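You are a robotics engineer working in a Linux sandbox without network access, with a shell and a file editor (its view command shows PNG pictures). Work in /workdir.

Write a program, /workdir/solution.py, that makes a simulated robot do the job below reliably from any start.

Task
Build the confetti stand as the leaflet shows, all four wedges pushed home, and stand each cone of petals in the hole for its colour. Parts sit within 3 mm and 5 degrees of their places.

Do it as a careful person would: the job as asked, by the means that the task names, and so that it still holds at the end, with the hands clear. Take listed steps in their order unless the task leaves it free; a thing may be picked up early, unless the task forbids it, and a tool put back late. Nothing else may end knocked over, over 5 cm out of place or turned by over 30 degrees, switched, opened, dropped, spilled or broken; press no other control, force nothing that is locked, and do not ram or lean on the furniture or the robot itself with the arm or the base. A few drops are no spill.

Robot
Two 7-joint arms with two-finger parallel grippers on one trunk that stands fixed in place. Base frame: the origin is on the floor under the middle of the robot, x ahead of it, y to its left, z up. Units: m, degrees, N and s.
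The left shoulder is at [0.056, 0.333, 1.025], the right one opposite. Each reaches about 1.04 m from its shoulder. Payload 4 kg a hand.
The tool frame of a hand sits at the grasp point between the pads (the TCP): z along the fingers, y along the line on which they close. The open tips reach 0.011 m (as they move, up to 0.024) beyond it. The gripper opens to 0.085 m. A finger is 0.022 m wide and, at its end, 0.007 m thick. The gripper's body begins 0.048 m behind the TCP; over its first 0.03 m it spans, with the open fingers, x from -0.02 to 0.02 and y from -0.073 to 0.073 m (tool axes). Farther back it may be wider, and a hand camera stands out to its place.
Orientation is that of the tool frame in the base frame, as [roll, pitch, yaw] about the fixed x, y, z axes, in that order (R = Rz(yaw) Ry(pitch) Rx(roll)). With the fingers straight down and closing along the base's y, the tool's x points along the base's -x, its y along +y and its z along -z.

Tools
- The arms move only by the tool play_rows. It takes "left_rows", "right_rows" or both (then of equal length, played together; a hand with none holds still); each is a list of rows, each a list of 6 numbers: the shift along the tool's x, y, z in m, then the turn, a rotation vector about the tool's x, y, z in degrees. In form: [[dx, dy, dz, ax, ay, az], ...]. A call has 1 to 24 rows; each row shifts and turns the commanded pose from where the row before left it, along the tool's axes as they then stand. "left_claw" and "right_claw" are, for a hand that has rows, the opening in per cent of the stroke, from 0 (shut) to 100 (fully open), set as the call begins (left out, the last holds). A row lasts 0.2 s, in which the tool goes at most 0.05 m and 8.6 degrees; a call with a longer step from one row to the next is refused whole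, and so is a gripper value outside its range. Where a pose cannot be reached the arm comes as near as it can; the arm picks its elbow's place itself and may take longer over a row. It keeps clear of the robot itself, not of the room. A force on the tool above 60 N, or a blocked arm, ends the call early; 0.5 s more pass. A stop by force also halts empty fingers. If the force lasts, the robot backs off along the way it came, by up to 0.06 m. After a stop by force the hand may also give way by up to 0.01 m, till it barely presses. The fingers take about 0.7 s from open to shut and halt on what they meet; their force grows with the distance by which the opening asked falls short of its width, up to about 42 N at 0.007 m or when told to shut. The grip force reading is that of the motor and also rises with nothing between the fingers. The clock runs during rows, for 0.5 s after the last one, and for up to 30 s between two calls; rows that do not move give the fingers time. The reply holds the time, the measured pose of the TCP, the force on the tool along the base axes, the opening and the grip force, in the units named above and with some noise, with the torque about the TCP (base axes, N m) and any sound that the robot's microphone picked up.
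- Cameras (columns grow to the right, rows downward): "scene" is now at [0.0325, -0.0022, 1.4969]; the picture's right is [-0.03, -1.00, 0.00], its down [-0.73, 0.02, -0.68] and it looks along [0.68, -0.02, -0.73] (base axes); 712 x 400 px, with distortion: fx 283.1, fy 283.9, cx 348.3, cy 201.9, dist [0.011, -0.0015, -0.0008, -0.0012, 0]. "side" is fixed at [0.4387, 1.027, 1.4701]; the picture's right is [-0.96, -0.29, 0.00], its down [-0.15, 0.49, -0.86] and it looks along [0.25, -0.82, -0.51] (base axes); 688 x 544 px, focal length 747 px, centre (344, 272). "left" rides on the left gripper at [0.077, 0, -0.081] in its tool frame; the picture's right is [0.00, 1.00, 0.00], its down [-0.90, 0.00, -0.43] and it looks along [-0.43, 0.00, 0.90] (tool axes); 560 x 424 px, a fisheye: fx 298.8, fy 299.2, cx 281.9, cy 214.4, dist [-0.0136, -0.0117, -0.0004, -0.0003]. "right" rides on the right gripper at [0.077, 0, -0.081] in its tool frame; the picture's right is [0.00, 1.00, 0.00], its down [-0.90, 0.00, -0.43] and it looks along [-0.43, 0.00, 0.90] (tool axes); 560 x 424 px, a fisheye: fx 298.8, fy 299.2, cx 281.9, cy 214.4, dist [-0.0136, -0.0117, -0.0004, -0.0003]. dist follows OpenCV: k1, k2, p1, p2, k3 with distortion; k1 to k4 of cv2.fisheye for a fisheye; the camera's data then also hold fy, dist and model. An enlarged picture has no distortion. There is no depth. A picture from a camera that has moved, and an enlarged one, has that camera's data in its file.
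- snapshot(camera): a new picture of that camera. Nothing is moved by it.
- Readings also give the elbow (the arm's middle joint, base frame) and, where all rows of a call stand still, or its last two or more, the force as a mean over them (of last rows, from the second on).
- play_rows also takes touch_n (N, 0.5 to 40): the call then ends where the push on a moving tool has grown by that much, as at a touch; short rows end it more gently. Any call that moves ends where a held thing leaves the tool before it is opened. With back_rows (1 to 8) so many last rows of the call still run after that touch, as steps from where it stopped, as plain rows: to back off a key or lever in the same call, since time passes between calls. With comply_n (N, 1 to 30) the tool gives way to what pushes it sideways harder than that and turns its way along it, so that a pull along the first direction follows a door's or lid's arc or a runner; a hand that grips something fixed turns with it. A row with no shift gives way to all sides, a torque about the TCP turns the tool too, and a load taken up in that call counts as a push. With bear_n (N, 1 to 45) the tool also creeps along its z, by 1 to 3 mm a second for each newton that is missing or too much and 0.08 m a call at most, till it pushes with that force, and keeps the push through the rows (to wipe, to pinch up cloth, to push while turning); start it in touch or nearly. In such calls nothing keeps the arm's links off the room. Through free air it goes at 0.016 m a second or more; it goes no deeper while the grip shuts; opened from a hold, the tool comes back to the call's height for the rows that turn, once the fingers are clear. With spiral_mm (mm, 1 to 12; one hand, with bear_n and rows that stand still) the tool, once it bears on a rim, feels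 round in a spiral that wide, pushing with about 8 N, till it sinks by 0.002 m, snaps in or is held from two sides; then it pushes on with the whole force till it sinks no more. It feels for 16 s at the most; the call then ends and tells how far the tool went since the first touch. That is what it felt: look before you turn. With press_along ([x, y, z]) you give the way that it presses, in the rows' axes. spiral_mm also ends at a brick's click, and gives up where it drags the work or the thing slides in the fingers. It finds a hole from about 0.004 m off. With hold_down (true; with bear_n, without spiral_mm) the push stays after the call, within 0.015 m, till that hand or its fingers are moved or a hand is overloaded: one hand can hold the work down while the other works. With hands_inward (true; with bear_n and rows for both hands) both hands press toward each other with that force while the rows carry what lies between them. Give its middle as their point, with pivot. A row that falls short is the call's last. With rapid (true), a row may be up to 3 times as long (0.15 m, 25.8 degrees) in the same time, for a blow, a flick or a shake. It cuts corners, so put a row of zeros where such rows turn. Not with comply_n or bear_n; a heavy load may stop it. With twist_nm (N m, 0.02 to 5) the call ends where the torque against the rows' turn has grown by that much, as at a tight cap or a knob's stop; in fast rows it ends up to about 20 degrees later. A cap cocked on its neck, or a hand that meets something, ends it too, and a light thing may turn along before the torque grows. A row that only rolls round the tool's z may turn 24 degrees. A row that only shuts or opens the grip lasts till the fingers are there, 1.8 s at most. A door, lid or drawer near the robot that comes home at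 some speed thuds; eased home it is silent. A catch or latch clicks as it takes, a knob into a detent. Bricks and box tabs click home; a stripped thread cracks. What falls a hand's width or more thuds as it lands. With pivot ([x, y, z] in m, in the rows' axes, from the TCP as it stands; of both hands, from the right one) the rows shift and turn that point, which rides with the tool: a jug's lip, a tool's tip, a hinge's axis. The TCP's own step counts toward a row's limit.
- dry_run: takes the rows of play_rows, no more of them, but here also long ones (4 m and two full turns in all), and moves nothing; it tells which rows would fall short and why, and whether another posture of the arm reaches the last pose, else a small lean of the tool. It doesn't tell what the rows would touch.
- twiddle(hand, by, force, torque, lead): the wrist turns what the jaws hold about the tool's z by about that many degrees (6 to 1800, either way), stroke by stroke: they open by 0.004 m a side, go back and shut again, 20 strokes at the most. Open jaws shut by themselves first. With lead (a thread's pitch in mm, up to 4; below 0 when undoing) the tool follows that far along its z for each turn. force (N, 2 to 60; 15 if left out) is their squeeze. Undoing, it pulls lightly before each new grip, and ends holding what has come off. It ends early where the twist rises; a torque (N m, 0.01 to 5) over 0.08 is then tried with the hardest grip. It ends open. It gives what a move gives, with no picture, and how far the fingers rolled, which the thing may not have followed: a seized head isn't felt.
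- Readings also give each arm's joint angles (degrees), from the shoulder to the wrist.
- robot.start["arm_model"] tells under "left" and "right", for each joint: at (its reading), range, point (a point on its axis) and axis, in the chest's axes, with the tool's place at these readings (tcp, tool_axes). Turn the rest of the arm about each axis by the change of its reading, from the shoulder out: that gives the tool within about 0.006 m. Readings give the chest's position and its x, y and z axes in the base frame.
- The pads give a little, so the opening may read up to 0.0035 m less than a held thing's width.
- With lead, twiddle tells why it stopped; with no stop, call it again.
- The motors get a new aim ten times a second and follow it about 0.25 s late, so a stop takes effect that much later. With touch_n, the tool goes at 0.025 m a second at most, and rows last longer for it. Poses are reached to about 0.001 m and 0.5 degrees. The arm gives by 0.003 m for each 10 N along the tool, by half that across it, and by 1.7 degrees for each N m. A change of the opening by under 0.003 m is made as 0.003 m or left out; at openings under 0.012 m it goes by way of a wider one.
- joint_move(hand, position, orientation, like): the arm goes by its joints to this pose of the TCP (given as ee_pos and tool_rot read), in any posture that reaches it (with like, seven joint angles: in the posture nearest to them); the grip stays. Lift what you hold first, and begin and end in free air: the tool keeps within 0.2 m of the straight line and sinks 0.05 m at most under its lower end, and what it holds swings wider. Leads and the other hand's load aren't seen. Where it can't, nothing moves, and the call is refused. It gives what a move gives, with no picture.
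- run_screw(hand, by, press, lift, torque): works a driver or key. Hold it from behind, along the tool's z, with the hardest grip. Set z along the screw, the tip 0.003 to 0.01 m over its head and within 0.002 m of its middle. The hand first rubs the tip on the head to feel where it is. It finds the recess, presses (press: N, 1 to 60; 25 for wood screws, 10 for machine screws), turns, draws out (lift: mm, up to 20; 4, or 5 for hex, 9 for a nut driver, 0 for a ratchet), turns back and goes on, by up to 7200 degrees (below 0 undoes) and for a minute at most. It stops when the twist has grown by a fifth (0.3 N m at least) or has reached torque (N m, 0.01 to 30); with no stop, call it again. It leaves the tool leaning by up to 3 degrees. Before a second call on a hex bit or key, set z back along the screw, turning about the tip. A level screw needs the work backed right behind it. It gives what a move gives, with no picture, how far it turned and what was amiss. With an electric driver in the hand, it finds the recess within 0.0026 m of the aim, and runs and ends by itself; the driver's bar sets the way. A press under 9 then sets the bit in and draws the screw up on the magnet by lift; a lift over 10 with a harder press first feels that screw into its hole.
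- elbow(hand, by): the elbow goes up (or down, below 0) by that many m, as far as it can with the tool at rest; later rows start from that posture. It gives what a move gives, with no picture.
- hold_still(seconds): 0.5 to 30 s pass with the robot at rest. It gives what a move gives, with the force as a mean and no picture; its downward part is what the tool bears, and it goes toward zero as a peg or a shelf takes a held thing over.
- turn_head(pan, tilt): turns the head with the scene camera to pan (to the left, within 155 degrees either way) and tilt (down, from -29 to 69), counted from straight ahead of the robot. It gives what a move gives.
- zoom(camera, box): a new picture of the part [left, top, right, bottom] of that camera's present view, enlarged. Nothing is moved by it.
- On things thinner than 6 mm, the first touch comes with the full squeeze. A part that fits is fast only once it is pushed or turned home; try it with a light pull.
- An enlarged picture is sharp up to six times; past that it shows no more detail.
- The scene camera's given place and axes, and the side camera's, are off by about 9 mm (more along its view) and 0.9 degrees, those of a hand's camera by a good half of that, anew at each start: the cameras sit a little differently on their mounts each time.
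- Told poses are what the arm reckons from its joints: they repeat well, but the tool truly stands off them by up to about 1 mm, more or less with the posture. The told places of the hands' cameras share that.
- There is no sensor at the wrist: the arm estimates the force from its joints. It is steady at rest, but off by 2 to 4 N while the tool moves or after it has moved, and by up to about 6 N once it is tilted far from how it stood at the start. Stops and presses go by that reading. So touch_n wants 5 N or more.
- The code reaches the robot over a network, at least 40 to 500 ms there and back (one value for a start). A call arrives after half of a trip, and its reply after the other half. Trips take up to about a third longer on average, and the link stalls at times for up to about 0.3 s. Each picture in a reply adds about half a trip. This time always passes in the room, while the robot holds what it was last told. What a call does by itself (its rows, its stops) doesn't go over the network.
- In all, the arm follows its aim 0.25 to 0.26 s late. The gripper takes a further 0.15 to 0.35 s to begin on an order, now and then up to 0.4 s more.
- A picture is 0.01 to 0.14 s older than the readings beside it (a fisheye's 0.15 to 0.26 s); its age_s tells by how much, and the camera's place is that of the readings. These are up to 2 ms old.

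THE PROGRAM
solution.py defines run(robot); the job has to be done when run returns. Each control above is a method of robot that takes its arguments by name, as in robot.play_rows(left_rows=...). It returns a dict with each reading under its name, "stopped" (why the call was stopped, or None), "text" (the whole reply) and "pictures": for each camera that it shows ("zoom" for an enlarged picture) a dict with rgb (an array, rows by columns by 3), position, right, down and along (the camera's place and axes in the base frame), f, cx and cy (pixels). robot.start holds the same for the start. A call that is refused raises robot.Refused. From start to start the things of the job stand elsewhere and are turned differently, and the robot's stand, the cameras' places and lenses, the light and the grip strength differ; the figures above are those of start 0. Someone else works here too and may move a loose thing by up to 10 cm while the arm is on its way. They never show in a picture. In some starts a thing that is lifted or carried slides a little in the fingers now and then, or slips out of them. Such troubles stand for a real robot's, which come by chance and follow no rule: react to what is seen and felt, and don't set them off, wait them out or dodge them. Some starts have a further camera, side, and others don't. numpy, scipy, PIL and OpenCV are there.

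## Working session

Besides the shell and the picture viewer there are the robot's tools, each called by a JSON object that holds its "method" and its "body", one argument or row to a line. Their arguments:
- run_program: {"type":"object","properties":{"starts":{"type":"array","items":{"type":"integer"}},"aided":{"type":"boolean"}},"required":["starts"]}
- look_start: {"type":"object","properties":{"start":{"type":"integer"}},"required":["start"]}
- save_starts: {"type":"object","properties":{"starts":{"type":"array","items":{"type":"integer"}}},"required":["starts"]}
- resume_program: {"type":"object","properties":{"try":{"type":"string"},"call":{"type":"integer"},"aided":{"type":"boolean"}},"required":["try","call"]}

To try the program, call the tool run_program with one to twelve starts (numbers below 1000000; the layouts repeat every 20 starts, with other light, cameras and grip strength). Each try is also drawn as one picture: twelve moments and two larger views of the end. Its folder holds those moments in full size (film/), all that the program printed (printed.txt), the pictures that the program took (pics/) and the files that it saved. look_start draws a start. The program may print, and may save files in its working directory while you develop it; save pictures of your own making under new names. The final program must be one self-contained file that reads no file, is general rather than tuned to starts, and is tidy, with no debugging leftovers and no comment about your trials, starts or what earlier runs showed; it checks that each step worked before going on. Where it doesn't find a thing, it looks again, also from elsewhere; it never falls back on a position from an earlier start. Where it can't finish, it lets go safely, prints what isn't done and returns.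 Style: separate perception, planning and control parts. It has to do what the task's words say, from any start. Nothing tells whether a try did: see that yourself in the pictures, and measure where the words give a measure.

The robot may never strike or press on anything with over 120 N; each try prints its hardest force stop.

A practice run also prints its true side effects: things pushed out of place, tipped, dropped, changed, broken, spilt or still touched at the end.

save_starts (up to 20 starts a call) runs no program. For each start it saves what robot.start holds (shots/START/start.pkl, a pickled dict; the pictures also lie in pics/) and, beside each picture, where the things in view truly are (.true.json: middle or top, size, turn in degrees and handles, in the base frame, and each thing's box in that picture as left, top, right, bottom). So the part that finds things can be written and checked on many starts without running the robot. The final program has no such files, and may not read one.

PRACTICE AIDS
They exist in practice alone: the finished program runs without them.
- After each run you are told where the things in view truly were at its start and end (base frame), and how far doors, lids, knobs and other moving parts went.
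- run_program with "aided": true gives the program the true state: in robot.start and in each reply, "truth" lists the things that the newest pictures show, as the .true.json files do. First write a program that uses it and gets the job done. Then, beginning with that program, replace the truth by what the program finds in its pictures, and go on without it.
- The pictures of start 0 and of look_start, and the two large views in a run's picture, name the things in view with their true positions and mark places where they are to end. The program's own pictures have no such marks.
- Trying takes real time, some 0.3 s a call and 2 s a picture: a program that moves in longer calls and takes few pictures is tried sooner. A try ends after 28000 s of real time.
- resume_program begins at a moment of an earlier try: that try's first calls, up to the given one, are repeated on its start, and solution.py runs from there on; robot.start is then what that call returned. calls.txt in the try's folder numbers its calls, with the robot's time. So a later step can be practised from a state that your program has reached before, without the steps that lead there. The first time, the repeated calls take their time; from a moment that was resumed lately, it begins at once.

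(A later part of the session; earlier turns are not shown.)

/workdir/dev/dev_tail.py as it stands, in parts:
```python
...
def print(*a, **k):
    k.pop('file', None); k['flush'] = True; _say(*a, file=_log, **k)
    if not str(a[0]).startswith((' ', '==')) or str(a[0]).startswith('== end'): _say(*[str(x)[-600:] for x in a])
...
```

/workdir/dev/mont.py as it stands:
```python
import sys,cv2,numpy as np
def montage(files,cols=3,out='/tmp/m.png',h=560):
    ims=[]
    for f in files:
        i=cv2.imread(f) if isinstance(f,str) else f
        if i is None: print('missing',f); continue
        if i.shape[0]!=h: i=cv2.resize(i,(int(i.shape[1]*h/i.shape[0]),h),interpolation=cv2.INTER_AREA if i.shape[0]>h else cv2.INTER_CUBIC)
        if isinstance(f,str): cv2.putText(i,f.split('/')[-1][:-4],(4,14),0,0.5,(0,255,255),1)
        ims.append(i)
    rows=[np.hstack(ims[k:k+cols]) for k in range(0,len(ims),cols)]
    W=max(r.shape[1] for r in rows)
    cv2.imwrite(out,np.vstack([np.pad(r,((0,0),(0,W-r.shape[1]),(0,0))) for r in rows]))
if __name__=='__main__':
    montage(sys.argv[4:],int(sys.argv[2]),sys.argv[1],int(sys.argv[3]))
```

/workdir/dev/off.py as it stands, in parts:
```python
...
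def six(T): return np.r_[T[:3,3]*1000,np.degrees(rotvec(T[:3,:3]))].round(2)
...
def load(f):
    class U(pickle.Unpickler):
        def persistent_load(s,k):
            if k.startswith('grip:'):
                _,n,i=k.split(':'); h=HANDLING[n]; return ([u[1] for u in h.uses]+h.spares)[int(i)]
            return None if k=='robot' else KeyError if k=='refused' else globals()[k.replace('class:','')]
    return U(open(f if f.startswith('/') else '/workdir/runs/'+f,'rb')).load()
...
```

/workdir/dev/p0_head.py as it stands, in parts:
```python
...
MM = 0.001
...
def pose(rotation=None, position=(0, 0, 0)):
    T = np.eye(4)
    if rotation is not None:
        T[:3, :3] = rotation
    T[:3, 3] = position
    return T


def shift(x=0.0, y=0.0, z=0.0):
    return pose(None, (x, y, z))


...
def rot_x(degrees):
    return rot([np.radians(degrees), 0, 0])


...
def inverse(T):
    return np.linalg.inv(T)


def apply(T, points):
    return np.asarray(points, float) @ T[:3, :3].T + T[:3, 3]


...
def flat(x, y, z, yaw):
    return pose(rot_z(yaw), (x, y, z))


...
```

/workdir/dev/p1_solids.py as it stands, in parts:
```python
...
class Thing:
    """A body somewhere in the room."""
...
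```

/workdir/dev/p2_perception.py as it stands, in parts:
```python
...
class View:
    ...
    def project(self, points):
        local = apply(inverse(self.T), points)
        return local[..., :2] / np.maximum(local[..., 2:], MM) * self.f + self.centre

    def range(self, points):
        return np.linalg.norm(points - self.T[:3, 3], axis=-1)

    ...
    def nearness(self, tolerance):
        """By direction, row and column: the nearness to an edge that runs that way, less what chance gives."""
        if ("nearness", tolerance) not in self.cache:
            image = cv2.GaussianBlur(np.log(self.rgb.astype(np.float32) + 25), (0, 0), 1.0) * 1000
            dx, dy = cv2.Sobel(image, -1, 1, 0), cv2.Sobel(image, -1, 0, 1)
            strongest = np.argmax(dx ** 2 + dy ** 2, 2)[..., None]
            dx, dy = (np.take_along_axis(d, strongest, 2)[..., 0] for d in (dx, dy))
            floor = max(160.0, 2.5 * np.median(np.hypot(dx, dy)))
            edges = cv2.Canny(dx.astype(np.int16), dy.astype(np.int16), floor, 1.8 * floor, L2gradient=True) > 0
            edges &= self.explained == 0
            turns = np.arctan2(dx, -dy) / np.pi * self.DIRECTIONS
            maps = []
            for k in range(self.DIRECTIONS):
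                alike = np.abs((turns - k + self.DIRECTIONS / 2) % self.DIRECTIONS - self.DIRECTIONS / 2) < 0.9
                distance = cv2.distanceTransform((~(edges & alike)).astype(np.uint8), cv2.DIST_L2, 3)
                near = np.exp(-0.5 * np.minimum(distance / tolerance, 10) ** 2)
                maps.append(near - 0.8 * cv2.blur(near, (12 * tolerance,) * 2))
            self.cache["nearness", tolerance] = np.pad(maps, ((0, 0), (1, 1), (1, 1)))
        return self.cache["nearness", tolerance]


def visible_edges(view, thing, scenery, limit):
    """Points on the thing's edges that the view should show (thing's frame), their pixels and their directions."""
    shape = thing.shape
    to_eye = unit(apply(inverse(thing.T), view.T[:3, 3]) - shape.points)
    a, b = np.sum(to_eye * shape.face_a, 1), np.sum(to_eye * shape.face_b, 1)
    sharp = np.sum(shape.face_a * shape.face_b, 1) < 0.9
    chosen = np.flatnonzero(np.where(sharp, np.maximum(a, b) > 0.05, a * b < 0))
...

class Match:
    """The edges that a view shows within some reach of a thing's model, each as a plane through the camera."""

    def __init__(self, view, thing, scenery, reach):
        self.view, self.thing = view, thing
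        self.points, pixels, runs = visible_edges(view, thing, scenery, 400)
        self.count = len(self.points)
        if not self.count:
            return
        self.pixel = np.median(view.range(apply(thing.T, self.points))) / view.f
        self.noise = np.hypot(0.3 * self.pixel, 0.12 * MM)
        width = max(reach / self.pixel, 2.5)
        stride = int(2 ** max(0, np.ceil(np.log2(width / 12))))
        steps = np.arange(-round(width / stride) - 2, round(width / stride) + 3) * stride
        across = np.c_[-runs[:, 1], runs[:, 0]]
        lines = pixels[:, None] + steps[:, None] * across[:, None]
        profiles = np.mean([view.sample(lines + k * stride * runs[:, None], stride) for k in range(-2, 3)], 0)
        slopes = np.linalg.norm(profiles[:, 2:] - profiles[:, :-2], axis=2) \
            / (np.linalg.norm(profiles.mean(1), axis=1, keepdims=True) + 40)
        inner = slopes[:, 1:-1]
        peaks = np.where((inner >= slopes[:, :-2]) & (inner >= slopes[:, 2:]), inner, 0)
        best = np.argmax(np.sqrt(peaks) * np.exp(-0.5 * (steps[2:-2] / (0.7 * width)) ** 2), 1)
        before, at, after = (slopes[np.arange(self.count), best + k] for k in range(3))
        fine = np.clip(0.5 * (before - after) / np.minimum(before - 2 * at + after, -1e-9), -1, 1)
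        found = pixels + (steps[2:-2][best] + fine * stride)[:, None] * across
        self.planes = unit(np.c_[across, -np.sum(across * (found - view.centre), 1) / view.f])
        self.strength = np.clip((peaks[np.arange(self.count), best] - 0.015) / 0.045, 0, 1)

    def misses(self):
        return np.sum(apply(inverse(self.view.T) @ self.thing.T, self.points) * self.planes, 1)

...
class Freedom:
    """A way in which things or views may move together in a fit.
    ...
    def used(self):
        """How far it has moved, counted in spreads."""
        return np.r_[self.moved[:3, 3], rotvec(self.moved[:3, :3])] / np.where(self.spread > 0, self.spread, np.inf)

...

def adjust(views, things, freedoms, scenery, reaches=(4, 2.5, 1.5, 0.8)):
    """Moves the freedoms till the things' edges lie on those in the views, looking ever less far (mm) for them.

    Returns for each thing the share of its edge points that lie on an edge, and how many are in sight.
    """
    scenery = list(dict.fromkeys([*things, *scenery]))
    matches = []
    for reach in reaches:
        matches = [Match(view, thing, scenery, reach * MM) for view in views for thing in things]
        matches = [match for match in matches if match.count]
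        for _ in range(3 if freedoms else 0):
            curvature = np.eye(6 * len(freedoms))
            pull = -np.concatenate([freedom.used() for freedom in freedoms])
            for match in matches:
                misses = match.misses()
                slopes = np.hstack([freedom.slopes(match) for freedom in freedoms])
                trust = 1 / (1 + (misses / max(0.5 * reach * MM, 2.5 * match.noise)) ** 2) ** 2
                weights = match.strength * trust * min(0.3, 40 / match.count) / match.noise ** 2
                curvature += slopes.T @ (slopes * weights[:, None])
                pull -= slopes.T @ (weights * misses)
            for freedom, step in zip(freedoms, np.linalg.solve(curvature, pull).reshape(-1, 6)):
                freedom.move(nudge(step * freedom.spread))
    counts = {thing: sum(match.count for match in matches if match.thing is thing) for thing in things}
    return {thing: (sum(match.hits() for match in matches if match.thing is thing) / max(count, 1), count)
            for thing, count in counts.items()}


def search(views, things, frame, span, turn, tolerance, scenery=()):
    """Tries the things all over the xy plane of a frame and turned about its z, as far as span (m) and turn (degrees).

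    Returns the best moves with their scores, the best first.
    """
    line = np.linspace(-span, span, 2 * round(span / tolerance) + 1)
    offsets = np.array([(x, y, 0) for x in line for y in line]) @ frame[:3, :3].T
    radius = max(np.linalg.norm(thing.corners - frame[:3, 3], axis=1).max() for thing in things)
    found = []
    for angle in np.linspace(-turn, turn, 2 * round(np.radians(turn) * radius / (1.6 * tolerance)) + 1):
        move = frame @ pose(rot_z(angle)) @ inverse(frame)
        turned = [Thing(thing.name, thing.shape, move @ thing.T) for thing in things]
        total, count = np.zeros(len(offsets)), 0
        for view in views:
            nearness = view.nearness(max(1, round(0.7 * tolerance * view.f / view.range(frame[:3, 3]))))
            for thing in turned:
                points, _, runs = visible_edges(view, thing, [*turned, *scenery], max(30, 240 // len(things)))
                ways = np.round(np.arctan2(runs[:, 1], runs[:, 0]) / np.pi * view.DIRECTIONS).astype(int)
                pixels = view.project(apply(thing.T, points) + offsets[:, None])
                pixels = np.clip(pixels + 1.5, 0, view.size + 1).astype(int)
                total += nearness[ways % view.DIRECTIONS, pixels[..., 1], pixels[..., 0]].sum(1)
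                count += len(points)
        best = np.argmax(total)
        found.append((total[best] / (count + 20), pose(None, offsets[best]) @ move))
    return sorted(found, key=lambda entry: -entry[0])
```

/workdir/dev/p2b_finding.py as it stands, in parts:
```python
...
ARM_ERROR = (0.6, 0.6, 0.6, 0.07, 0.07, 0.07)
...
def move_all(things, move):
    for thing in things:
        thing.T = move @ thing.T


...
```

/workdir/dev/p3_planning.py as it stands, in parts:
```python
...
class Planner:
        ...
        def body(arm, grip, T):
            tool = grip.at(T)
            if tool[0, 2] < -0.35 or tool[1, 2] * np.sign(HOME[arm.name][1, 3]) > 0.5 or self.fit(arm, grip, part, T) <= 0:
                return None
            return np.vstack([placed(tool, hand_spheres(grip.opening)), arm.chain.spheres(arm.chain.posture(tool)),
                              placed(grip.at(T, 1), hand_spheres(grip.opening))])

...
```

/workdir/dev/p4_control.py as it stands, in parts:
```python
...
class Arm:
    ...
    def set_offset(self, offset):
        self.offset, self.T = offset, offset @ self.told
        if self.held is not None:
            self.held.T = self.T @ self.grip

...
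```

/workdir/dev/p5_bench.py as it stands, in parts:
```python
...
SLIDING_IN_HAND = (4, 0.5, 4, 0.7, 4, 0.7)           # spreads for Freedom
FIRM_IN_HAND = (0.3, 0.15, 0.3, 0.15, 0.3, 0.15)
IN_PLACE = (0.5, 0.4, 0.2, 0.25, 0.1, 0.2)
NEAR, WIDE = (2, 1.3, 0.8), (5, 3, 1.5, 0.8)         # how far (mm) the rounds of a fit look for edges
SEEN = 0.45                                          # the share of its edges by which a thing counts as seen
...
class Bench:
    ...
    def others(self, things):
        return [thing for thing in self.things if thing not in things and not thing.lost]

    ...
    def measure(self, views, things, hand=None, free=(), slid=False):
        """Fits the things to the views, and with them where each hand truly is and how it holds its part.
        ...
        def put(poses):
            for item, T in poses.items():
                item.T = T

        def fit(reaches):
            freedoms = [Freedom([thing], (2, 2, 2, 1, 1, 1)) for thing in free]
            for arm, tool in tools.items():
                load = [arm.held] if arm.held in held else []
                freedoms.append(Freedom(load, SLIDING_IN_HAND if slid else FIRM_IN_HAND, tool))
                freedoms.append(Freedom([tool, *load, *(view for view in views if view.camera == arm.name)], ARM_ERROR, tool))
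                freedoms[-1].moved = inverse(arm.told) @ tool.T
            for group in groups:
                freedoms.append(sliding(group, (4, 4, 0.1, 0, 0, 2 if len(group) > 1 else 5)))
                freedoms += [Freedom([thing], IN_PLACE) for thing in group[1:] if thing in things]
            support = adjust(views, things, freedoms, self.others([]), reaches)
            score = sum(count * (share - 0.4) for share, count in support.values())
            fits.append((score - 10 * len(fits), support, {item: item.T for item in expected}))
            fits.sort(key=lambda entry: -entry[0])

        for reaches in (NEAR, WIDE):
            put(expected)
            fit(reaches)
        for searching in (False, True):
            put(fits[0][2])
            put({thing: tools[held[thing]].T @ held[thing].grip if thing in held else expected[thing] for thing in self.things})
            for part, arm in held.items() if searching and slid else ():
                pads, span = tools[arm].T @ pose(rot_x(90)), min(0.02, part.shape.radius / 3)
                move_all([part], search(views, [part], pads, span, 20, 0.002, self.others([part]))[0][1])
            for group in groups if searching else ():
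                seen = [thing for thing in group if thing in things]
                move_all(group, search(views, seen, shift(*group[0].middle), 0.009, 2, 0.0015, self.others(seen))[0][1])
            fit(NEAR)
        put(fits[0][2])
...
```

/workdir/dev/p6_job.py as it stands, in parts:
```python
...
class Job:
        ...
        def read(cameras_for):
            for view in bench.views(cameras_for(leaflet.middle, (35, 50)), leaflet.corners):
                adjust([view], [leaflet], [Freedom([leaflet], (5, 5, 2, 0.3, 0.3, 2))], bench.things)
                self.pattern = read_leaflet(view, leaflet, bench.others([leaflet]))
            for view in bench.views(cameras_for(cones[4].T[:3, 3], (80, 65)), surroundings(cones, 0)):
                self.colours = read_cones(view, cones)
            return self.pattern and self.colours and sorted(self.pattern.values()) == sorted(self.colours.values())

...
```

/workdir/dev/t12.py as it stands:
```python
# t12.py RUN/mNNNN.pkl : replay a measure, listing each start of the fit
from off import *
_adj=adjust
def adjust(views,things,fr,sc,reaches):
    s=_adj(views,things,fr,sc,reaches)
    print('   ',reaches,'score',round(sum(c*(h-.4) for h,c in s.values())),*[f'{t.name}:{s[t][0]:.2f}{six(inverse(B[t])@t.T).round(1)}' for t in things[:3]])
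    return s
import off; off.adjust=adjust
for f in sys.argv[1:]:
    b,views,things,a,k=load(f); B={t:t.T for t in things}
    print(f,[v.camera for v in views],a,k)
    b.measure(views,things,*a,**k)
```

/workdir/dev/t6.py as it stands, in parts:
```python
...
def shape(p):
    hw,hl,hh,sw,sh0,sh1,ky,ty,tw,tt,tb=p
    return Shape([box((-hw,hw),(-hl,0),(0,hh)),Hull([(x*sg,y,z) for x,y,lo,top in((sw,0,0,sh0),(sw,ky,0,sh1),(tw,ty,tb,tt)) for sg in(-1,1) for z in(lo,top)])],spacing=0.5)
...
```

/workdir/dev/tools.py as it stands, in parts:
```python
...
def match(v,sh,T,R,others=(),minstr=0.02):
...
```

```bash
cd /workdir/dev; python3 - <<'EOF'
s = open('p2_perception.py').read()
s = s.replace('''class Match:
    """The edges that a view shows within some reach of a thing's model, each as a plane through the camera."""

    def __init__(self, view, thing, scenery, reach):
''', '''def drift(view, things, scenery, span):
    """By how many pixels the view shows things that stand together beside their models, if by less than span."""
    points, pixels, runs = zip(*(visible_edges(view, thing, scenery, 400) for thing in things))
    points = np.vstack([apply(thing.T, own) for thing, own in zip(things, points)])
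    if len(points) < 20:
        return np.zeros(2)
    scale = view.f / np.median(view.range(points))
    step = max(1, round(0.5 * MM * scale))
    line = step * np.arange(-round(span * scale / step), round(span * scale / step) + 1)
    shifts = np.array(list(itertools.product(line, line)))
    scores = view.agreement(np.vstack(pixels) + shifts[:, None], np.vstack(runs), step) / len(points)
    return shifts[np.argmax(scores - 0.05 * np.sum((shifts / (span * scale)) ** 2, 1))]


class Match:
    """The edges that a view shows within some reach of a thing's model, each as a plane through the camera."""

    def __init__(self, view, thing, scenery, reach, drifted=(0, 0)):
''')
s = s.replace("        self.count = len(self.points)\n", "        self.count, pixels = len(self.points), pixels + drifted\n")
s = s.replace('''        return self.cache["nearness", tolerance]

''', '''        return self.cache["nearness", tolerance]

    def agreement(self, pixels, runs, tolerance):
        """For each row of pixels, the sum of their nearness to edges that run in the given directions."""
        ways = np.round(np.arctan2(runs[:, 1], runs[:, 0]) / np.pi * self.DIRECTIONS).astype(int) % self.DIRECTIONS
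        pixels = np.clip(pixels + 1.5, 0, self.size + 1).astype(int)
        return self.nearness(tolerance)[ways, pixels[..., 1], pixels[..., 0]].sum(1)

''', 1)
s = s.replace('''            nearness = view.nearness(max(1, round(0.7 * tolerance * view.f / view.range(frame[:3, 3]))))
''', '''            blur = max(1, round(0.7 * tolerance * view.f / view.range(frame[:3, 3])))
''')
s = s.replace('''                ways = np.round(np.arctan2(runs[:, 1], runs[:, 0]) / np.pi * view.DIRECTIONS).astype(int)
                pixels = view.project(apply(thing.T, points) + offsets[:, None])
                pixels = np.clip(pixels + 1.5, 0, view.size + 1).astype(int)
                total += nearness[ways % view.DIRECTIONS, pixels[..., 1], pixels[..., 0]].sum(1)
''', '''                total += view.agreement(view.project(apply(thing.T, points) + offsets[:, None]), runs, blur)
''')
s = s.replace('''def adjust(views, things, freedoms, scenery, reaches=(4, 2.5, 1.5, 0.8)):
    """Moves the freedoms till the things' edges lie on those in the views, looking ever less far (mm) for them.

''', '''def adjust(views, things, freedoms, scenery, reaches=(4, 2.5, 1.5, 0.8), bodies=()):
    """Moves the freedoms till the things' edges lie on those in the views, looking ever less far (mm) for them.

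    With bodies (lists of the things that stand together), the first look is for each of these as a whole.
''')
s = s.replace('''    for reach in reaches:
        matches = [Match(view, thing, scenery, reach * MM) for view in views for thing in things]
''', '''    for reach in reaches:
        if bodies and not matches:
            drifts = [(view, body, drift(view, body, scenery, reach * MM)) for view in views for body in bodies]
            matches = [Match(view, thing, scenery, 1.3 * MM, pixels) for view, body, pixels in drifts for thing in body]
        else:
            matches = [Match(view, thing, scenery, reach * MM) for view in views for thing in things]
''')
open('p2_perception.py','w').write(s)
s = open('p5_bench.py').read()
s = s.replace("def fit(reaches):", "def fit(reaches, bodies=()):").replace("self.others([]), reaches)\n            score", "self.others([]), reaches, bodies)\n            score")
a = s.index("        for reaches in (NEAR, WIDE):"); b = s.index("        put(fits[0][2])\n        for arm, tool")
s = s[:a] + '''        bodies = [[part] for part in held] + [[thing for thing in group if thing in things] for group in groups]
        for start in ((NEAR,), (WIDE,), (DRIFTED, bodies)):
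            put(expected)
            fit(*start)
        for part, arm in held.items() if slid else ():
            put(expected)
            own = [view for view in views if view.camera == arm.name] or views
            pads, span = arm.T @ pose(rot_x(90)), min(0.02, part.shape.radius / 3)
            move_all([part], search(views, [part], pads, span, 20, 0.002, self.others([part]))[0][1])
            fit(DRIFTED, bodies)
''' + s[b:]
s = s.replace("NEAR, WIDE = (2, 1.3, 0.8), (5, 3, 1.5, 0.8)         #", "NEAR, WIDE, DRIFTED = (2, 1.3, 0.8), (5, 3, 1.5, 0.8), (8, 2, 1.3, 0.8)   #")
open('p5_bench.py','w').write(s)
EOF
sed -i 's/def adjust(views,things,fr,sc,reaches):/def adjust(views,things,fr,sc,reaches,bodies=()):/; s/s=_adj(views,things,fr,sc,reaches)/s=_adj(views,things,fr,sc,reaches,bodies)/' t12.py
time python3 t12.py 020_start6/m0412.pkl 020_start6/m0384.pkl 020_start9/m0418.pkl
cat > t16.py <<'EOF'
# perturbation test of measure: which start of the fit wins
from off import *
import off
cv2.setNumThreads(1)
part=int(sys.argv[1]); rng=np.random.default_rng(part)
fs=sorted(glob.glob('/workdir/runs/020_start[245679]/m*.pkl'))[part::2]; rng.shuffle(fs)
_adj=adjust; log=[]
def adj(*a):
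    t=time.time(); s=_adj(*a); log.append((sum(c*(h-.4) for h,c in s.values()),time.time()-t)); return s
off.adjust=adj
out=[]
for f in fs[:int(sys.argv[2])]:
    b,views,things,a,k=load(f); log.clear(); b.measure(views,things,*a,**k); ref=max(l[0] for l in log); plain=[l[0] for l in log]
    if ref<30: continue
    b,views,things,a,k=load(f); m=b.machine
    for arm in m.arms:
        d=shift(*rng.normal(0,0.0015,3)); arm.set_offset(d@arm.offset)
        for v in views:
            if v.camera==arm.name: v.T=d@v.T
    for g in b.groups:
        if g[0] not in [x.held for x in m.arms]:
            c=shift(*g[0].middle); move_all(g,c@flat(*rng.normal(0,0.0015,2),0,rng.normal(0,0.5))@inverse(c))
    log.clear(); t=time.time(); b.measure(views,things,*a,**k); t=time.time()-t
    sc=np.array([l[0] for l in log]); ref=max(ref,sc.max())
    out.append(np.r_[sc/ref,np.zeros(4-len(sc))])
    if sc.max()<0.9*ref or sc[2]<0.85*ref or max(plain)<0.9*ref: print(f[-22:],things[0].name,len(views),round(ref),(np.array(plain)/ref).round(2),(sc/ref).round(2),f'{t:.1f}s',flush=True)
out=np.array(out); print(len(out),'each ok',(out>0.88).mean(0),'first two',(out[:,:2].max(1)>0.88).mean(),'near+drift',(out[:,[0,2,3]].max(1)>0.88).mean(),'all',(out.max(1)>0.88).mean())
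EOF
export OMP_NUM_THREADS=1 OPENBLAS_NUM_THREADS=1; (timeout 500 python3 t16.py 0 70 > /tmp/p0.txt &  timeout 500 python3 t16.py 1 70 > /tmp/p1.txt; wait); cat /tmp/p0.txt /tmp/p1.txt
```

```text
020_start6/m0412.pkl ['scene', 'scene', 'left', 'left', 'right', 'right'] () {'slid': True}
    (2, 1.3, 0.8) score 909 sign:0.53[ 0.2 -0.2  0.2  0.2 -0.5 -0.3] base:0.64[ 0.4 -0.6 -0.   0.  -0.  -0.2] side:0.54[ 1.4 -0.2  0.4 -0.   0.1 -0. ]
    (5, 3, 1.5, 0.8) score 1454 sign:0.78[ 2.6 -0.4  2.7 -0.4 -4.4 -0.2] base:0.81[ 0.8 -0.6  0.1  0.  -0.  -0.3] side:0.80[ 1.4 -0.   0.4 -0.1  0.1 -0.1]
    (8, 2, 1.3, 0.8) score 1908 sign:0.97[ 1.1 -0.4  1.3 -0.3  0.1 -0. ] base:1.00[-0.2 -0.4 -0.1 -0.   0.   0. ] side:0.88[-0.1 -0.2 -0.2  0.1 -0.   0.1]
    (8, 2, 1.3, 0.8) score 1911 sign:0.97[ 1.1 -0.4  1.3 -0.3  0.1 -0. ] base:1.00[-0.2 -0.4 -0.1 -0.   0.   0. ] side:0.88[-0.1 -0.2 -0.2  0.1 -0.   0.1]
020_start6/m0384.pkl ['scene', 'right'] (<off.Arm object at 0x7f4fd143ab10>,) {}
    (2, 1.3, 0.8) score 253 holder:0.50[-1.8  0.2 -0.1 -0.   0.  -0.4] sign:0.73[-1.6  0.2 -0.4  0.   0.  -0.5]
    (5, 3, 1.5, 0.8) score 271 holder:0.69[-2.1  0.4  0.1 -0.   0.  -0.5] sign:0.54[-0.   2.2 -0.3 -1.1  0.2 -0.4]
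    (8, 2, 1.3, 0.8) score 639 holder:0.86[-2.   0.1 -0.  -0.   0.  -0.4] sign:0.99[-1.9 -0.3 -0.1  0.   0.  -0.6]
020_start9/m0418.pkl ['scene', 'right'] (<off.Arm object at 0x7f4fd119e0f0>,) {}
    (2, 1.3, 0.8) score 59 holder:0.54[-1.4  0.2  0.  -0.   0.   0.2] sign:0.34[-0.1 -0.  -0.2 -0.3  0.   0.1]
    (5, 3, 1.5, 0.8) score 128 holder:0.66[-1.9  0.2  0.   0.  -0.  -0.4] sign:0.32[ 0.2 -0.6 -0.1 -0.1  0.   0.4]
    (8, 2, 1.3, 0.8) score 579 holder:0.93[-1.9  0.2  0.   0.  -0.  -0.4] sign:0.77[-1.9 -0.2  0.   0.1 -0.  -0.5]
s/020_start5/m0261.pkl wedge 3 525 [0.99 0.96 1.  ] [0.52 0.65 0.8 ] 0.7s
s/020_start9/m0227.pkl carrier 2 299 [0.88 0.89 1.  ] [0.43 0.9  0.72] 0.4s
s/020_start2/m0429.pkl base 3 1624 [1.   0.99 0.99] [0.45 0.66 0.6 ] 1.3s
s/020_start6/m0106.pkl base 3 697 [1.   1.   0.97] [0.61 0.63 0.63] 0.5s
real	0m5.396s
user	0m6.997s
sys	0m0.228s
Traceback (most recent call last):
  File "/workdir/dev/t16.py", line 13, in <module>
    b,views,things,a,k=load(f); log.clear(); b.measure(views,things,*a,**k); ref=max(l[0] for l in log); plain=[l[0] for l in log]
    ^^^^^^^^^^^^^^^^^^
ValueError: not enough values to unpack (expected 5, got 3)
Traceback (most recent call last):
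  File "/workdir/dev/t16.py", line 13, in <module>
    b,views,things,a,k=load(f); log.clear(); b.measure(views,things,*a,**k); ref=max(l[0] for l in log); plain=[l[0] for l in log]
    ^^^^^^^^^^^^^^^^^^
ValueError: not enough values to unpack (expected 5, got 3)
```

```bash
cd /workdir/dev; sed -i 's#/m\*.pkl#/m0*.pkl#' t16.py; export OMP_NUM_THREADS=1 OPENBLAS_NUM_THREADS=1; (timeout 500 python3 t16.py 0 150 > /tmp/p0.txt &  timeout 500 python3 t16.py 1 150 > /tmp/p1.txt; wait); cat /tmp/p0.txt /tmp/p1.txt
```

```text
s/020_start9/m0222.pkl base 3 1281 [0.98 0.99 1.  ] [0.3  0.58 0.83] 1.0s
s/020_start6/m0242.pkl base 3 1975 [1. 1. 1.] [0.75 1.   0.84] 1.4s
s/020_start6/m0429.pkl sign 6 384 [0.24 0.47 0.69 0.69] [0.1  0.82 1.   0.53] 4.2s
s/020_start2/m0231.pkl base 3 1747 [1. 1. 1.] [0.75 1.   0.84] 1.3s
s/020_start2/m0070.pkl rack 2 622 [1. 1. 1.] [0.12 0.99 0.77] 0.3s
s/020_start7/m0404.pkl sign 6 1486 [1. 1. 1.] [0.24 0.51 0.7 ] 1.8s
s/020_start6/m0412.pkl sign 6 1911 [0.48 0.76 1.   1.  ] [0.24 0.88 0.8  0.79] 4.7s
148 each ok [0.291 0.676 0.953 0.264] first two 0.6824324324324325 near+drift 0.9594594594594594 all 0.9797297297297297
s/020_start9/m0095.pkl side 3 206 [0.63 0.85 1.   1.  ] [0.63 0.84 0.68 0.71] 1.0s
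s/020_start6/m0221.pkl shelf 6 1841 [1.   0.97 0.98] [0.36 0.59 0.79] 2.0s
s/020_start6/m0235.pkl shelf 6 1828 [1.   0.99 1.  ] [0.35 0.71 0.74] 2.0s
s/020_start7/m0088.pkl base 3 693 [0.81 1.   0.91] [0.35 0.37 0.72] 0.5s
s/020_start4/m0222.pkl shelf 6 1749 [1.   1.   0.99 0.99] [-0.05  0.81  0.83  0.83] 4.9s
s/020_start6/m0078.pkl base 3 602 [0.65 0.91 1.  ] [0.41 0.5  0.77] 0.5s
s/020_start5/m0088.pkl base 3 778 [0.98 1.   0.99] [0.67 0.72 0.86] 0.5s
s/020_start2/m0066.pkl base 3 653 [1. 1. 1.] [0.56 0.67 0.56] 0.5s
s/020_start9/m0240.pkl shelf 3 327 [0.97 0.91 1.   0.94] [0.52 0.75 0.79 0.93] 2.1s
s/020_start5/m0119.pkl base 3 1516 [1.   1.   0.98] [0.62 0.98 0.6 ] 0.9s
s/020_start9/m0227.pkl carrier 2 299 [0.88 0.89 1.  ] [0.64 0.87 0.7 ] 0.4s
s/020_start7/m0412.pkl base 3 1439 [0.97 1.   0.97] [0.7  0.76 0.79] 1.3s
s/020_start6/m0154.pkl shelf 3 268 [0.84 0.91 0.79 0.79] [1.   0.92 0.8  0.8 ] 2.1s
s/020_start2/m0224.pkl shelf 6 1683 [1.   1.   0.99] [0.77 0.91 0.67] 2.1s
s/020_start9/m0433.pkl sign 2 337 [0.58 1.   1.  ] [0.7  1.   0.84] 0.2s
s/020_start5/m0064.pkl base 3 659 [0.99 1.   1.  ] [0.17 0.45 0.67] 0.5s
150 each ok [0.213 0.627 0.88  0.293] first two 0.6466666666666666 near+drift 0.9 all 0.9266666666666666
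```

```bash
cd /workdir/dev; python3 - <<'EOF'
s = open('p2_perception.py').read()
s = s.replace("if bodies and not matches:", "if bodies and reach > 3:")
s = s.replace("With bodies (lists of the things that stand together), the first look is for each of these as a whole.", "With bodies (lists of the things that stand together), the looks beyond 3 mm are for each of these as a whole.")
open('p2_perception.py','w').write(s)
s = open('p5_bench.py').read()
s = s.replace("(8, 2, 1.3, 0.8)", "(8, 4, 2, 1.3, 0.8)")
s = s.replace("view.camera == arm.name)], ARM_ERROR, tool))", "view.camera == arm.name)], ARM_ADRIFT, tool))")
s = s.replace("FIRM_IN_HAND = ", "ARM_ADRIFT = (1.2, 1.2, 1.2, 0.1, 0.1, 0.1)\nFIRM_IN_HAND = ")
open('p5_bench.py','w').write(s)
EOF
export OMP_NUM_THREADS=1 OPENBLAS_NUM_THREADS=1; (timeout 560 python3 t16.py 0 150 > /tmp/p0.txt &  timeout 560 python3 t16.py 1 150 > /tmp/p1.txt; wait); cat /tmp/p0.txt /tmp/p1.txt
```

```text
s/020_start9/m0222.pkl base 3 1274 [0.99 0.99 1.  ] [0.29 0.59 0.84] 1.2s
s/020_start6/m0242.pkl base 3 1974 [1.   0.99 1.  ] [0.74 0.99 0.84] 1.6s
s/020_start6/m0429.pkl sign 6 250 [0.62 0.67 1.   1.  ] [0.15 0.97 0.83 0.7 ] 5.0s
s/020_start2/m0231.pkl base 3 1749 [1.   0.99 1.  ] [0.71 1.   0.83] 1.6s
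s/020_start2/m0070.pkl rack 2 622 [1. 1. 1.] [0.14 0.92 0.77] 0.4s
s/020_start2/m0094.pkl base 3 716 [0.84 0.89 0.83] [0.77 1.   0.99] 0.6s
s/020_start7/m0404.pkl sign 6 1486 [1.   1.   0.99] [0.23 0.5  0.73] 2.2s
s/020_start6/m0412.pkl sign 6 1922 [0.47 0.78 1.   1.  ] [0.24 0.87 0.8  0.8 ] 5.1s
148 each ok [0.304 0.689 0.946 0.277] first two 0.7094594594594594 near+drift 0.9527027027027027 all 0.9797297297297297
s/020_start6/m0221.pkl shelf 6 1801 [1.   0.98 0.99] [0.38 0.58 0.81] 2.4s
s/020_start6/m0235.pkl shelf 6 1834 [1.   0.99 1.  ] [0.35 0.71 0.73] 2.4s
s/020_start7/m0088.pkl base 3 692 [0.81 1.   0.96] [0.31 0.37 0.77] 0.6s
s/020_start4/m0222.pkl shelf 6 1749 [1.   1.   0.99 0.99] [-0.05  0.81  0.83  0.82] 5.5s
s/020_start6/m0078.pkl base 3 570 [0.75 0.94 1.  ] [0.42 0.61 0.84] 0.6s
s/020_start5/m0088.pkl base 3 783 [0.98 1.   0.99] [0.67 0.73 0.89] 0.6s
s/020_start2/m0066.pkl base 3 654 [0.97 1.   1.  ] [0.55 0.67 0.56] 0.5s
s/020_start5/m0119.pkl base 3 1517 [1.   1.   0.98] [0.54 0.98 0.77] 1.1s
s/020_start9/m0227.pkl carrier 2 303 [0.91 0.9  1.  ] [0.69 0.88 0.73] 0.4s
s/020_start6/m0294.pkl wedge 3 654 [0.89 0.86 0.9 ] [0.73 0.86 1.  ] 0.9s
s/020_start2/m0055.pkl side 3 205 [1.   0.94 0.9  0.93] [0.84 0.4  0.69 0.69] 1.1s
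s/020_start7/m0412.pkl base 3 1473 [0.95 1.   0.97] [0.69 0.81 0.81] 1.5s
s/020_start2/m0224.pkl shelf 6 1691 [1.   0.99 1.  ] [0.78 0.91 0.67] 2.2s
s/020_start9/m0433.pkl sign 2 341 [0.6 1.  1. ] [0.4  0.87 0.69] 0.2s
s/020_start5/m0064.pkl base 3 657 [1.   1.   0.99] [0.17 0.4  0.74] 0.5s
150 each ok [0.207 0.613 0.907 0.313] first two 0.6333333333333333 near+drift 0.9133333333333333 all 0.9333333333333333
```

```bash
cd /workdir/dev; cat > t15.py <<'EOF'
from off import *
import off
_d=drift; 
def dr(view,things,scenery,span):
    r=_d(view,things,scenery,span)
    if span>0.005:
        P=[(t,visible_edges(view,t,scenery,400)[0]) for t in things]
        n=sum(len(p) for t,p in P)
        if n>=20:
            now=np.vstack([view.project(apply(t.T,p)) for t,p in P]); 
            T=view.T; view.T=GOOD[views.index(view)]; true=np.vstack([view.project(apply(GOODT[things_all.index(t)],p)) for t,p in P]); view.T=T
            print('    ',view.camera,things[0].name,n,'found',r,'true',np.median(true-now,0).round(1),'sd',(true-now).std(0).round(1),'px/mm',round(view.f/view.range(things[0].middle)/1000,1))
    return r
for f in ('020_start7/m0404.pkl','020_start2/m0066.pkl','020_start2/m0224.pkl'):
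  rng=np.random.default_rng(1); off.drift=_d
  b,views,things,a,k=load(f); s=b.measure(views,things,*a,**k); ref=sum(c*(h-.4) for h,c in s.values()); GOOD=[v.T for v in views]; GOODT=[t.T for t in b.things]
  shown=0
  for i in range(12):
    seed=rng.integers(1e6)
    for verbose in (0,1):
        r=np.random.default_rng(seed); off.drift=dr if verbose else _d
        b,views,things,a,k=load(f); m=b.machine; things_all=b.things
        for arm in m.arms:
            d=shift(*r.normal(0,0.0015,3)); arm.set_offset(d@arm.offset)
            for v in views:
                if v.camera==arm.name: v.T=d@v.T
        for g in b.groups:
            if g[0] not in [x.held for x in m.arms]:
                c=shift(*g[0].middle); move_all(g,c@flat(*r.normal(0,0.0015,2),0,r.normal(0,0.5))@inverse(c))
        s=b.measure(views,things,*a,**k); sc=sum(c*(h-.4) for h,c in s.values())/ref
        if sc>0.88: break
        if verbose: print(f,round(sc,2),[(t.name,round(float(s[t][0]),2),six(inverse(GOODT[b.things.index(t)])@t.T).round(1).tolist()) for t in things[:3]]); shown+=1
    if shown: break
EOF
python3 t15.py
```

```text
     scene sign 338 found [-1 -2] true [-0.9 -1.9] sd [0.1 0.1] px/mm 1.9
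     scene base 753 found [0 1] true [-0.3  1.2] sd [0.4 0.4] px/mm 1.7
     scene sign 283 found [-1 -2] true [-1.3 -2.1] sd [0.1 0. ] px/mm 1.9
     scene base 126 found [-2  3] true [-2.1  3.6] sd [0.8 0.8] px/mm 1.7
     left sign 80 found [  0 -22] true [ 1.8 -0.7] sd [0.1 0.5] px/mm 7.6
     left base 37 found [-16   2] true [-5.7  3.8] sd [0.2 0.3] px/mm 3.7
     left sign 116 found [ 0 -6] true [ 0.5 -2.5] sd [0.3 0.8] px/mm 2.8
     left base 176 found [  0 -15] true [-19.1 -14.2] sd [4.4 9.5] px/mm 1.4
     right sign 265 found [-12 -27] true [-15.3 -29.8] sd [2.4 4.8] px/mm 4.3
     right base 618 found [8 8] true [-12.2  -7.7] sd [0.7 5.4] px/mm 3.2
     right sign 298 found [  6 -18] true [-17.  -29.2] sd [3.  5.8] px/mm 4.8
     right base 64 found [-14  -4] true [-16.   -3.9] sd [1.8 0.3] px/mm 3.7
020_start7/m0404.pkl 0.83 [('sign', 0.9, [0.3, -0.0, -0.2, 0.1, 0.0, 0.2]), ('base', 0.44, [0.5, -0.1, 0.0, 0.0, 0.0, -0.2]), ('side', 0.75, [-0.3, -0.3, 0.4, -0.1, -0.0, -0.1])]
     scene base 265 found [2 0] true [ 0.3 -0.2] sd [2.  0.8] px/mm 1.3
     right base 542 found [ 3 -4] true [ 1.8 -1.4] sd [2.1 3. ] px/mm 1.1
     left base 543 found [ 0 -4] true [ 7.5 -3.9] sd [4. 3.] px/mm 0.7
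020_start2/m0066.pkl 0.59 [('base', 0.87, [0.0, 0.0, -0.0, -0.0, 0.0, -0.1]), ('side', 0.49, [4.4, 0.0, -1.9, 0.2, -0.4, 0.0])]
     scene shelf 376 found [-4  4] true [-3.8  3.6] sd [0.3 0.2] px/mm 2.1
     scene base 776 found [ 1 -1] true [ 1.8 -1.5] sd [1.5 1. ] px/mm 1.9
     scene shelf 195 found [-1  4] true [-3.3  3.9] sd [0.2 0.1] px/mm 2.1
     scene base 496 found [1 2] true [1.1 1.9] sd [0.9 1.3] px/mm 1.8
     left shelf 67 found [  0 -45] true [2.4 1. ] sd [0.1 0.2] px/mm 6.9
     left base 26 found [-12   2] true [ 9.5 -2.1] sd [2.6 3.4] px/mm 4.5
     left shelf 112 found [  2 -18] true [ 0.9 -1.9] sd [0.2 1.5] px/mm 2.5
     left base 462 found [3 2] true [7.6 3.7] sd [3.4 4.7] px/mm 1.6
     right shelf 346 found [ 9 -6] true [ 9.5 -6.5] sd [1.  1.8] px/mm 4.2
     right base 605 found [18 12] true [  8.4 -11.7] sd [8.1 8.8] px/mm 3.5
     right shelf 337 found [10 -4] true [ 8.8 -3.4] sd [1.1 1.1] px/mm 4.7
     right base 416 found [-6  0] true [-3.9 -2.1] sd [3.2 2.7] px/mm 4.0
020_start2/m0224.pkl 0.79 [('shelf', 0.7, [-0.3, -0.1, 0.3, 0.1, -0.1, 0.0]), ('base', 0.92, [0.1, 0.0, -0.0, -0.0, 0.0, -0.1]), ('side', 0.82, [-0.2, 0.4, 0.3, 0.1, -0.0, -0.2])]
```

```bash
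cd /workdir/dev; python3 - <<'EOF'
s = open('p2_perception.py').read()
a = s.index("def drift("); b = s.index("class Match:")
s = s[:a] + s[b:]
s = s.replace("reach, drifted=(0, 0)):", "reach):").replace("self.count, pixels = len(self.points), pixels + drifted", "self.count = len(self.points)")
s = s.replace("reaches=(4, 2.5, 1.5, 0.8), bodies=()):", "reaches=(4, 2.5, 1.5, 0.8), first=()):")
s = s.replace("With bodies (lists of the things that stand together), the looks beyond 3 mm are for each of these as a whole.", "The first round may be given its matches.")
a = s.index("        if bodies and reach > 3:"); b = s.index("        matches = [match for match in matches if match.count]")
s = s[:a] + "        matches = (not matches and first) or [Match(view, thing, scenery, reach * MM) for view in views for thing in things]\n" + s[b:]
s += '''

def matches_alone(view, things, scenery, span):
    """The matches of things that stand together, found as if only this view counted and might be off by span."""
    told, seen = view.T, [apply(thing.T, visible_edges(view, thing, scenery, 100)[0]) for thing in things]
    if span and sum(map(len, seen)) > 20:
        frame = Thing("frame", None, pose(view.T[:3, :3], np.vstack(seen).mean(0)))
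        view.T = inverse(search([view], things, frame.T, span, 0, 0.001, scenery)[0][1]) @ view.T
        adjust([view], things, [Freedom([view], (2, 2, 2, 0.5, 0.5, 0.5), frame)], scenery, (2, 1.2))
    matches = [Match(view, thing, scenery, (1.0 if span else 2.0) * MM) for thing in things]
    view.T = told
    return matches
'''
open('p2_perception.py','w').write(s)
s = open('p5_bench.py').read()
s = s.replace("def fit(reaches, bodies=()):", "def fit(reaches, apiece=False):")
s = s.replace("""            support = adjust(views, things, freedoms, self.others([]), reaches, bodies)
""", """            first = [match for view in views if apiece for body in bodies for match in matches_alone(
                view, body, self.others([]), 0 if body[0] in held and held[body[0]].name == view.camera else 0.008)]
            support = adjust(views, things, freedoms, self.others([]), reaches, first)
""")
s = s.replace("(DRIFTED, bodies)", "(DRIFTED, True)").replace("(8, 4, 2, 1.3, 0.8)", "(8, 1.5, 0.8)")
open('p5_bench.py','w').write(s)
EOF
sed -i 's/    t=time.time(); s=_adj(\*a); log.append/    t=time.time(); s=_adj(*a)\n    if len(a)==6: log.append/; s/time.time()-t)); return s/time.time()-t))\n    return s/' t16.py; sed -n 7,11p t16.py
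export OMP_NUM_THREADS=1 OPENBLAS_NUM_THREADS=1; (timeout 570 python3 t16.py 0 130 > /tmp/p0.txt &  timeout 570 python3 t16.py 1 130 > /tmp/p1.txt; wait); cat /tmp/p0.txt /tmp/p1.txt
```

```text
_adj=adjust; log=[]
def adj(*a):
    t=time.time(); s=_adj(*a)
    if len(a)==6: log.append((sum(c*(h-.4) for h,c in s.values()),time.time()-t))
    return s
s/020_start5/m0412.pkl sign 6 1928 [0.59 0.97 1.   1.  ] [0.32 0.57 0.89 0.88] 4.4s
s/020_start9/m0222.pkl base 3 1259 [1. 1. 1.] [0.29 0.59 0.84] 1.0s
s/020_start6/m0429.pkl sign 6 241 [0.64 0.69 0.84 0.84] [0.16 1.   0.91 1.  ] 4.2s
s/020_start2/m0231.pkl base 3 1762 [0.99 0.99 1.  ] [0.71 0.99 0.84] 1.3s
s/020_start9/m0460.pkl sign 6 1862 [0.87 0.99 1.   1.  ] [0.5  0.89 0.88 0.88] 4.4s
s/020_start6/m0256.pkl wedge 3 740 [0.84 1.   0.88 0.89] [0.4  0.5  0.88 0.85] 1.3s
s/020_start2/m0094.pkl base 3 716 [0.84 0.89 0.9 ] [0.77 1.   0.85] 0.6s
s/020_start7/m0404.pkl sign 6 1486 [1.   1.   0.99] [0.23 0.5  0.64] 1.8s
s/020_start9/m0348.pkl wedge 2 212 [1.   0.72 1.  ] [0.17 0.7  0.67] 0.2s
s/020_start5/m0203.pkl shelf 6 1632 [1. 1. 1.] [0.68 0.92 0.84] 1.9s
s/020_start9/m0234.pkl shelf 2 235 [0.46 0.88 0.86 1.  ] [0.47 0.87 0.86 0.86] 1.3s
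128 each ok [0.297 0.68  0.93  0.25 ] first two 0.703125 near+drift 0.9296875 all 0.96875
s/020_start9/m0095.pkl side 3 173 [0.77 1.   0.89 0.9 ] [0.76 0.99 0.82 0.74] 1.0s
s/020_start4/m0326.pkl wedge 2 89 [0.91 0.73 0.83] [1.   0.86 0.84] 0.1s
s/020_start6/m0221.pkl shelf 6 1801 [1.   0.98 0.99] [0.38 0.58 0.82] 2.0s
s/020_start9/m0201.pkl shelf 6 1249 [0.88 0.93 1.   1.  ] [0.6  0.85 0.78 0.8 ] 4.3s
s/020_start6/m0235.pkl shelf 6 1840 [0.99 0.99 1.  ] [0.35 0.71 0.78] 1.9s
s/020_start7/m0088.pkl base 3 698 [0.8  0.99 1.  ] [0.31 0.37 0.8 ] 0.6s
s/020_start4/m0176.pkl shelf 6 1271 [0.9 1.  1.  1. ] [-0.32  0.83  0.75  0.83] 4.2s
s/020_start4/m0190.pkl base 3 1184 [1.   0.93 1.  ] [0.89 0.93 0.79] 1.0s
s/020_start7/m0151.pkl shelf 6 1429 [0.91 0.96 1.   1.  ] [0.52 0.79 0.89 0.89] 4.3s
s/020_start6/m0419.pkl sign 6 1310 [1.   0.96 0.95] [0.43 0.89 0.86] 1.7s
s/020_start5/m0164.pkl base 3 1261 [1.   0.99 1.  ] [0.71 0.99 0.81] 1.0s
s/020_start6/m0350.pkl wedge 2 167 [0.66 0.77 0.82] [0.12 0.78 1.  ] 0.1s
s/020_start9/m0139.pkl base 3 733 [1.   0.98 0.96] [0.54 1.   0.69] 0.6s
s/020_start5/m0119.pkl base 3 1517 [1. 1. 1.] [0.54 0.98 0.48] 0.8s
s/020_start9/m0227.pkl carrier 2 295 [0.94 0.93 1.  ] [0.71 0.91 0.74] 0.4s
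s/020_start6/m0294.pkl wedge 3 646 [0.9  0.87 0.9 ] [0.74 0.87 1.  ] 0.7s
s/020_start2/m0055.pkl side 3 205 [1.   0.94 0.74 0.74] [0.84 0.4  0.81 0.81] 0.9s
s/020_start7/m0412.pkl base 3 1473 [0.95 1.   0.95] [0.69 0.81 0.8 ] 1.2s
s/020_start6/m0056.pkl side 3 226 [0.95 1.   0.9 ] [0.57 0.9  0.8 ] 0.4s
130 each ok [0.215 0.662 0.862 0.277] first two 0.6692307692307692 near+drift 0.8769230769230769 all 0.9461538461538461
```

```bash
cd /workdir/dev; cat > t15.py <<'EOF'
from off import *
import off
_a=adjust
def ad(views,things,fr,sc,reaches,first=()):
    if not first or not VERB: return _a(views,things,fr,sc,reaches,first)
    ms=[m for m in first if m.count]
    def at_truth(m):
        T,U=m.view.T,m.thing.T; m.view.T=GOOD[views.index(m.view)]; m.thing.T=GOODT[things_all.index(m.thing)]; e=m.misses(); m.view.T,m.thing.T=T,U; return e
    _a(views,things,fr,sc,reaches[:1],first)
    for m in ms:
        ok=m.strength>0.3
        if ok.sum()>10: print('    ',m.view.camera,m.thing.name,ok.sum(),'right matches',(np.abs(at_truth(m))[ok]<0.0006).mean().round(2),'fitted',(np.abs(m.misses())[ok]<0.0006).mean().round(2))
    print('    used',[f.used().round(1).tolist() for f in fr if np.abs(f.used()).max()>2.5])
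    return _a(views,things,fr,sc,reaches[1:])
off.adjust=ad
for f in ('020_start7/m0404.pkl','020_start5/m0119.pkl','020_start9/m0222.pkl'):
  rng=np.random.default_rng(1); VERB=0
  b,views,things,a,k=load(f); s=b.measure(views,things,*a,**k); ref=sum(c*(h-.4) for h,c in s.values()); GOOD=[v.T for v in views]; GOODT=[t.T for t in b.things]
  shown=0
  for i in range(20):
    seed=rng.integers(1e6)
    for VERB in (0,1):
        r=np.random.default_rng(seed)
        b,views,things,a,k=load(f); m=b.machine; things_all=b.things
        for arm in m.arms:
            d=shift(*r.normal(0,0.0015,3)); arm.set_offset(d@arm.offset)
            for v in views:
                if v.camera==arm.name: v.T=d@v.T
        for g in b.groups:
            if g[0] not in [x.held for x in m.arms]:
                c=shift(*g[0].middle); move_all(g,c@flat(*r.normal(0,0.0015,2),0,r.normal(0,0.5))@inverse(c))
        s=b.measure(views,things,*a,**k); sc=sum(c*(h-.4) for h,c in s.values())/ref
        if sc>0.88: break
        if VERB: print(f,i,round(sc,2),[(t.name,round(float(s[t][0]),2),six(inverse(GOODT[b.things.index(t)])@t.T).round(1).tolist()) for t in things[:3]]); shown+=1
    if shown: break
EOF
python3 t15.py
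```

```text
     scene sign 337 right matches 1.0 fitted 0.84
     scene side 235 right matches 0.85 fitted 0.86
     scene shelf 310 right matches 0.74 fitted 0.78
     scene wedge 203 right matches 0.92 fitted 0.99
     scene sign 262 right matches 0.86 fitted 0.86
     scene side 78 right matches 0.91 fitted 0.76
     scene shelf 28 right matches 0.86 fitted 0.86
     left sign 78 right matches 0.96 fitted 0.96
     left side 28 right matches 0.54 fitted 0.54
     left sign 116 right matches 0.98 fitted 0.9
     left side 54 right matches 0.24 fitted 0.78
     left shelf 31 right matches 0.97 fitted 1.0
     right sign 254 right matches 0.99 fitted 0.98
     right side 53 right matches 1.0 fitted 1.0
     right side 168 right matches 0.97 fitted 0.97
     right shelf 327 right matches 0.94 fitted 0.95
     right sign 356 right matches 1.0 fitted 0.99
     right side 68 right matches 0.96 fitted 0.97
     right shelf 21 right matches 1.0 fitted 1.0
    used [[-2.8, 0.4, 0.4, -1.4, 0.6, 0.3], [0.6, 1.9, -2.0, -3.3, 1.6, 1.3], [-0.6, -1.2, 0.9, 2.4, 1.1, -4.8], [-0.3, 0.6, 5.6, 0.0, 0.0, -0.0], [-0.5, 2.7, 4.7, 2.4, -4.2, -2.8], [-0.8, -0.8, 4.0, -0.3, 0.7, 1.1]]
020_start7/m0404.pkl 6 0.86 [('sign', 0.87, [-0.4, 1.3, 0.3, 0.1, -0.1, 0.2]), ('base', 0.0, [-0.2, -0.1, 0.0, -0.0, -0.0, 0.1]), ('side', 0.66, [-0.4, -0.2, 0.2, -0.0, -0.0, -0.1])]
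     scene base 198 right matches 0.25 fitted 0.57
     scene side 199 right matches 0.74 fitted 0.87
     scene side 227 right matches 0.87 fitted 0.92
     scene rail 245 right matches 0.91 fitted 0.94
     right base 134 right matches 0.66 fitted 0.81
     right side 210 right matches 0.7 fitted 0.92
     right side 43 right matches 0.0 fitted 0.84
     right rail 215 right matches 0.89 fitted 0.72
     left base 156 right matches 0.7 fitted 0.96
     left side 301 right matches 0.95 fitted 0.96
     left side 42 right matches 0.48 fitted 0.74
     left rail 223 right matches 0.83 fitted 0.72
    used [[0.2, 2.1, -1.4, 1.5, -4.2, -0.5], [0.1, -0.7, 4.3, 0.0, 0.0, 0.3]]
020_start5/m0119.pkl 4 0.83 [('base', 0.86, [0.1, -0.1, -0.0, 0.0, 0.0, 0.0]), ('side', 0.61, [0.1, 0.0, -0.3, -0.1, 0.0, 0.0]), ('side', 0.86, [-0.1, 0.0, -0.0, 0.0, -0.0, -0.0])]
```

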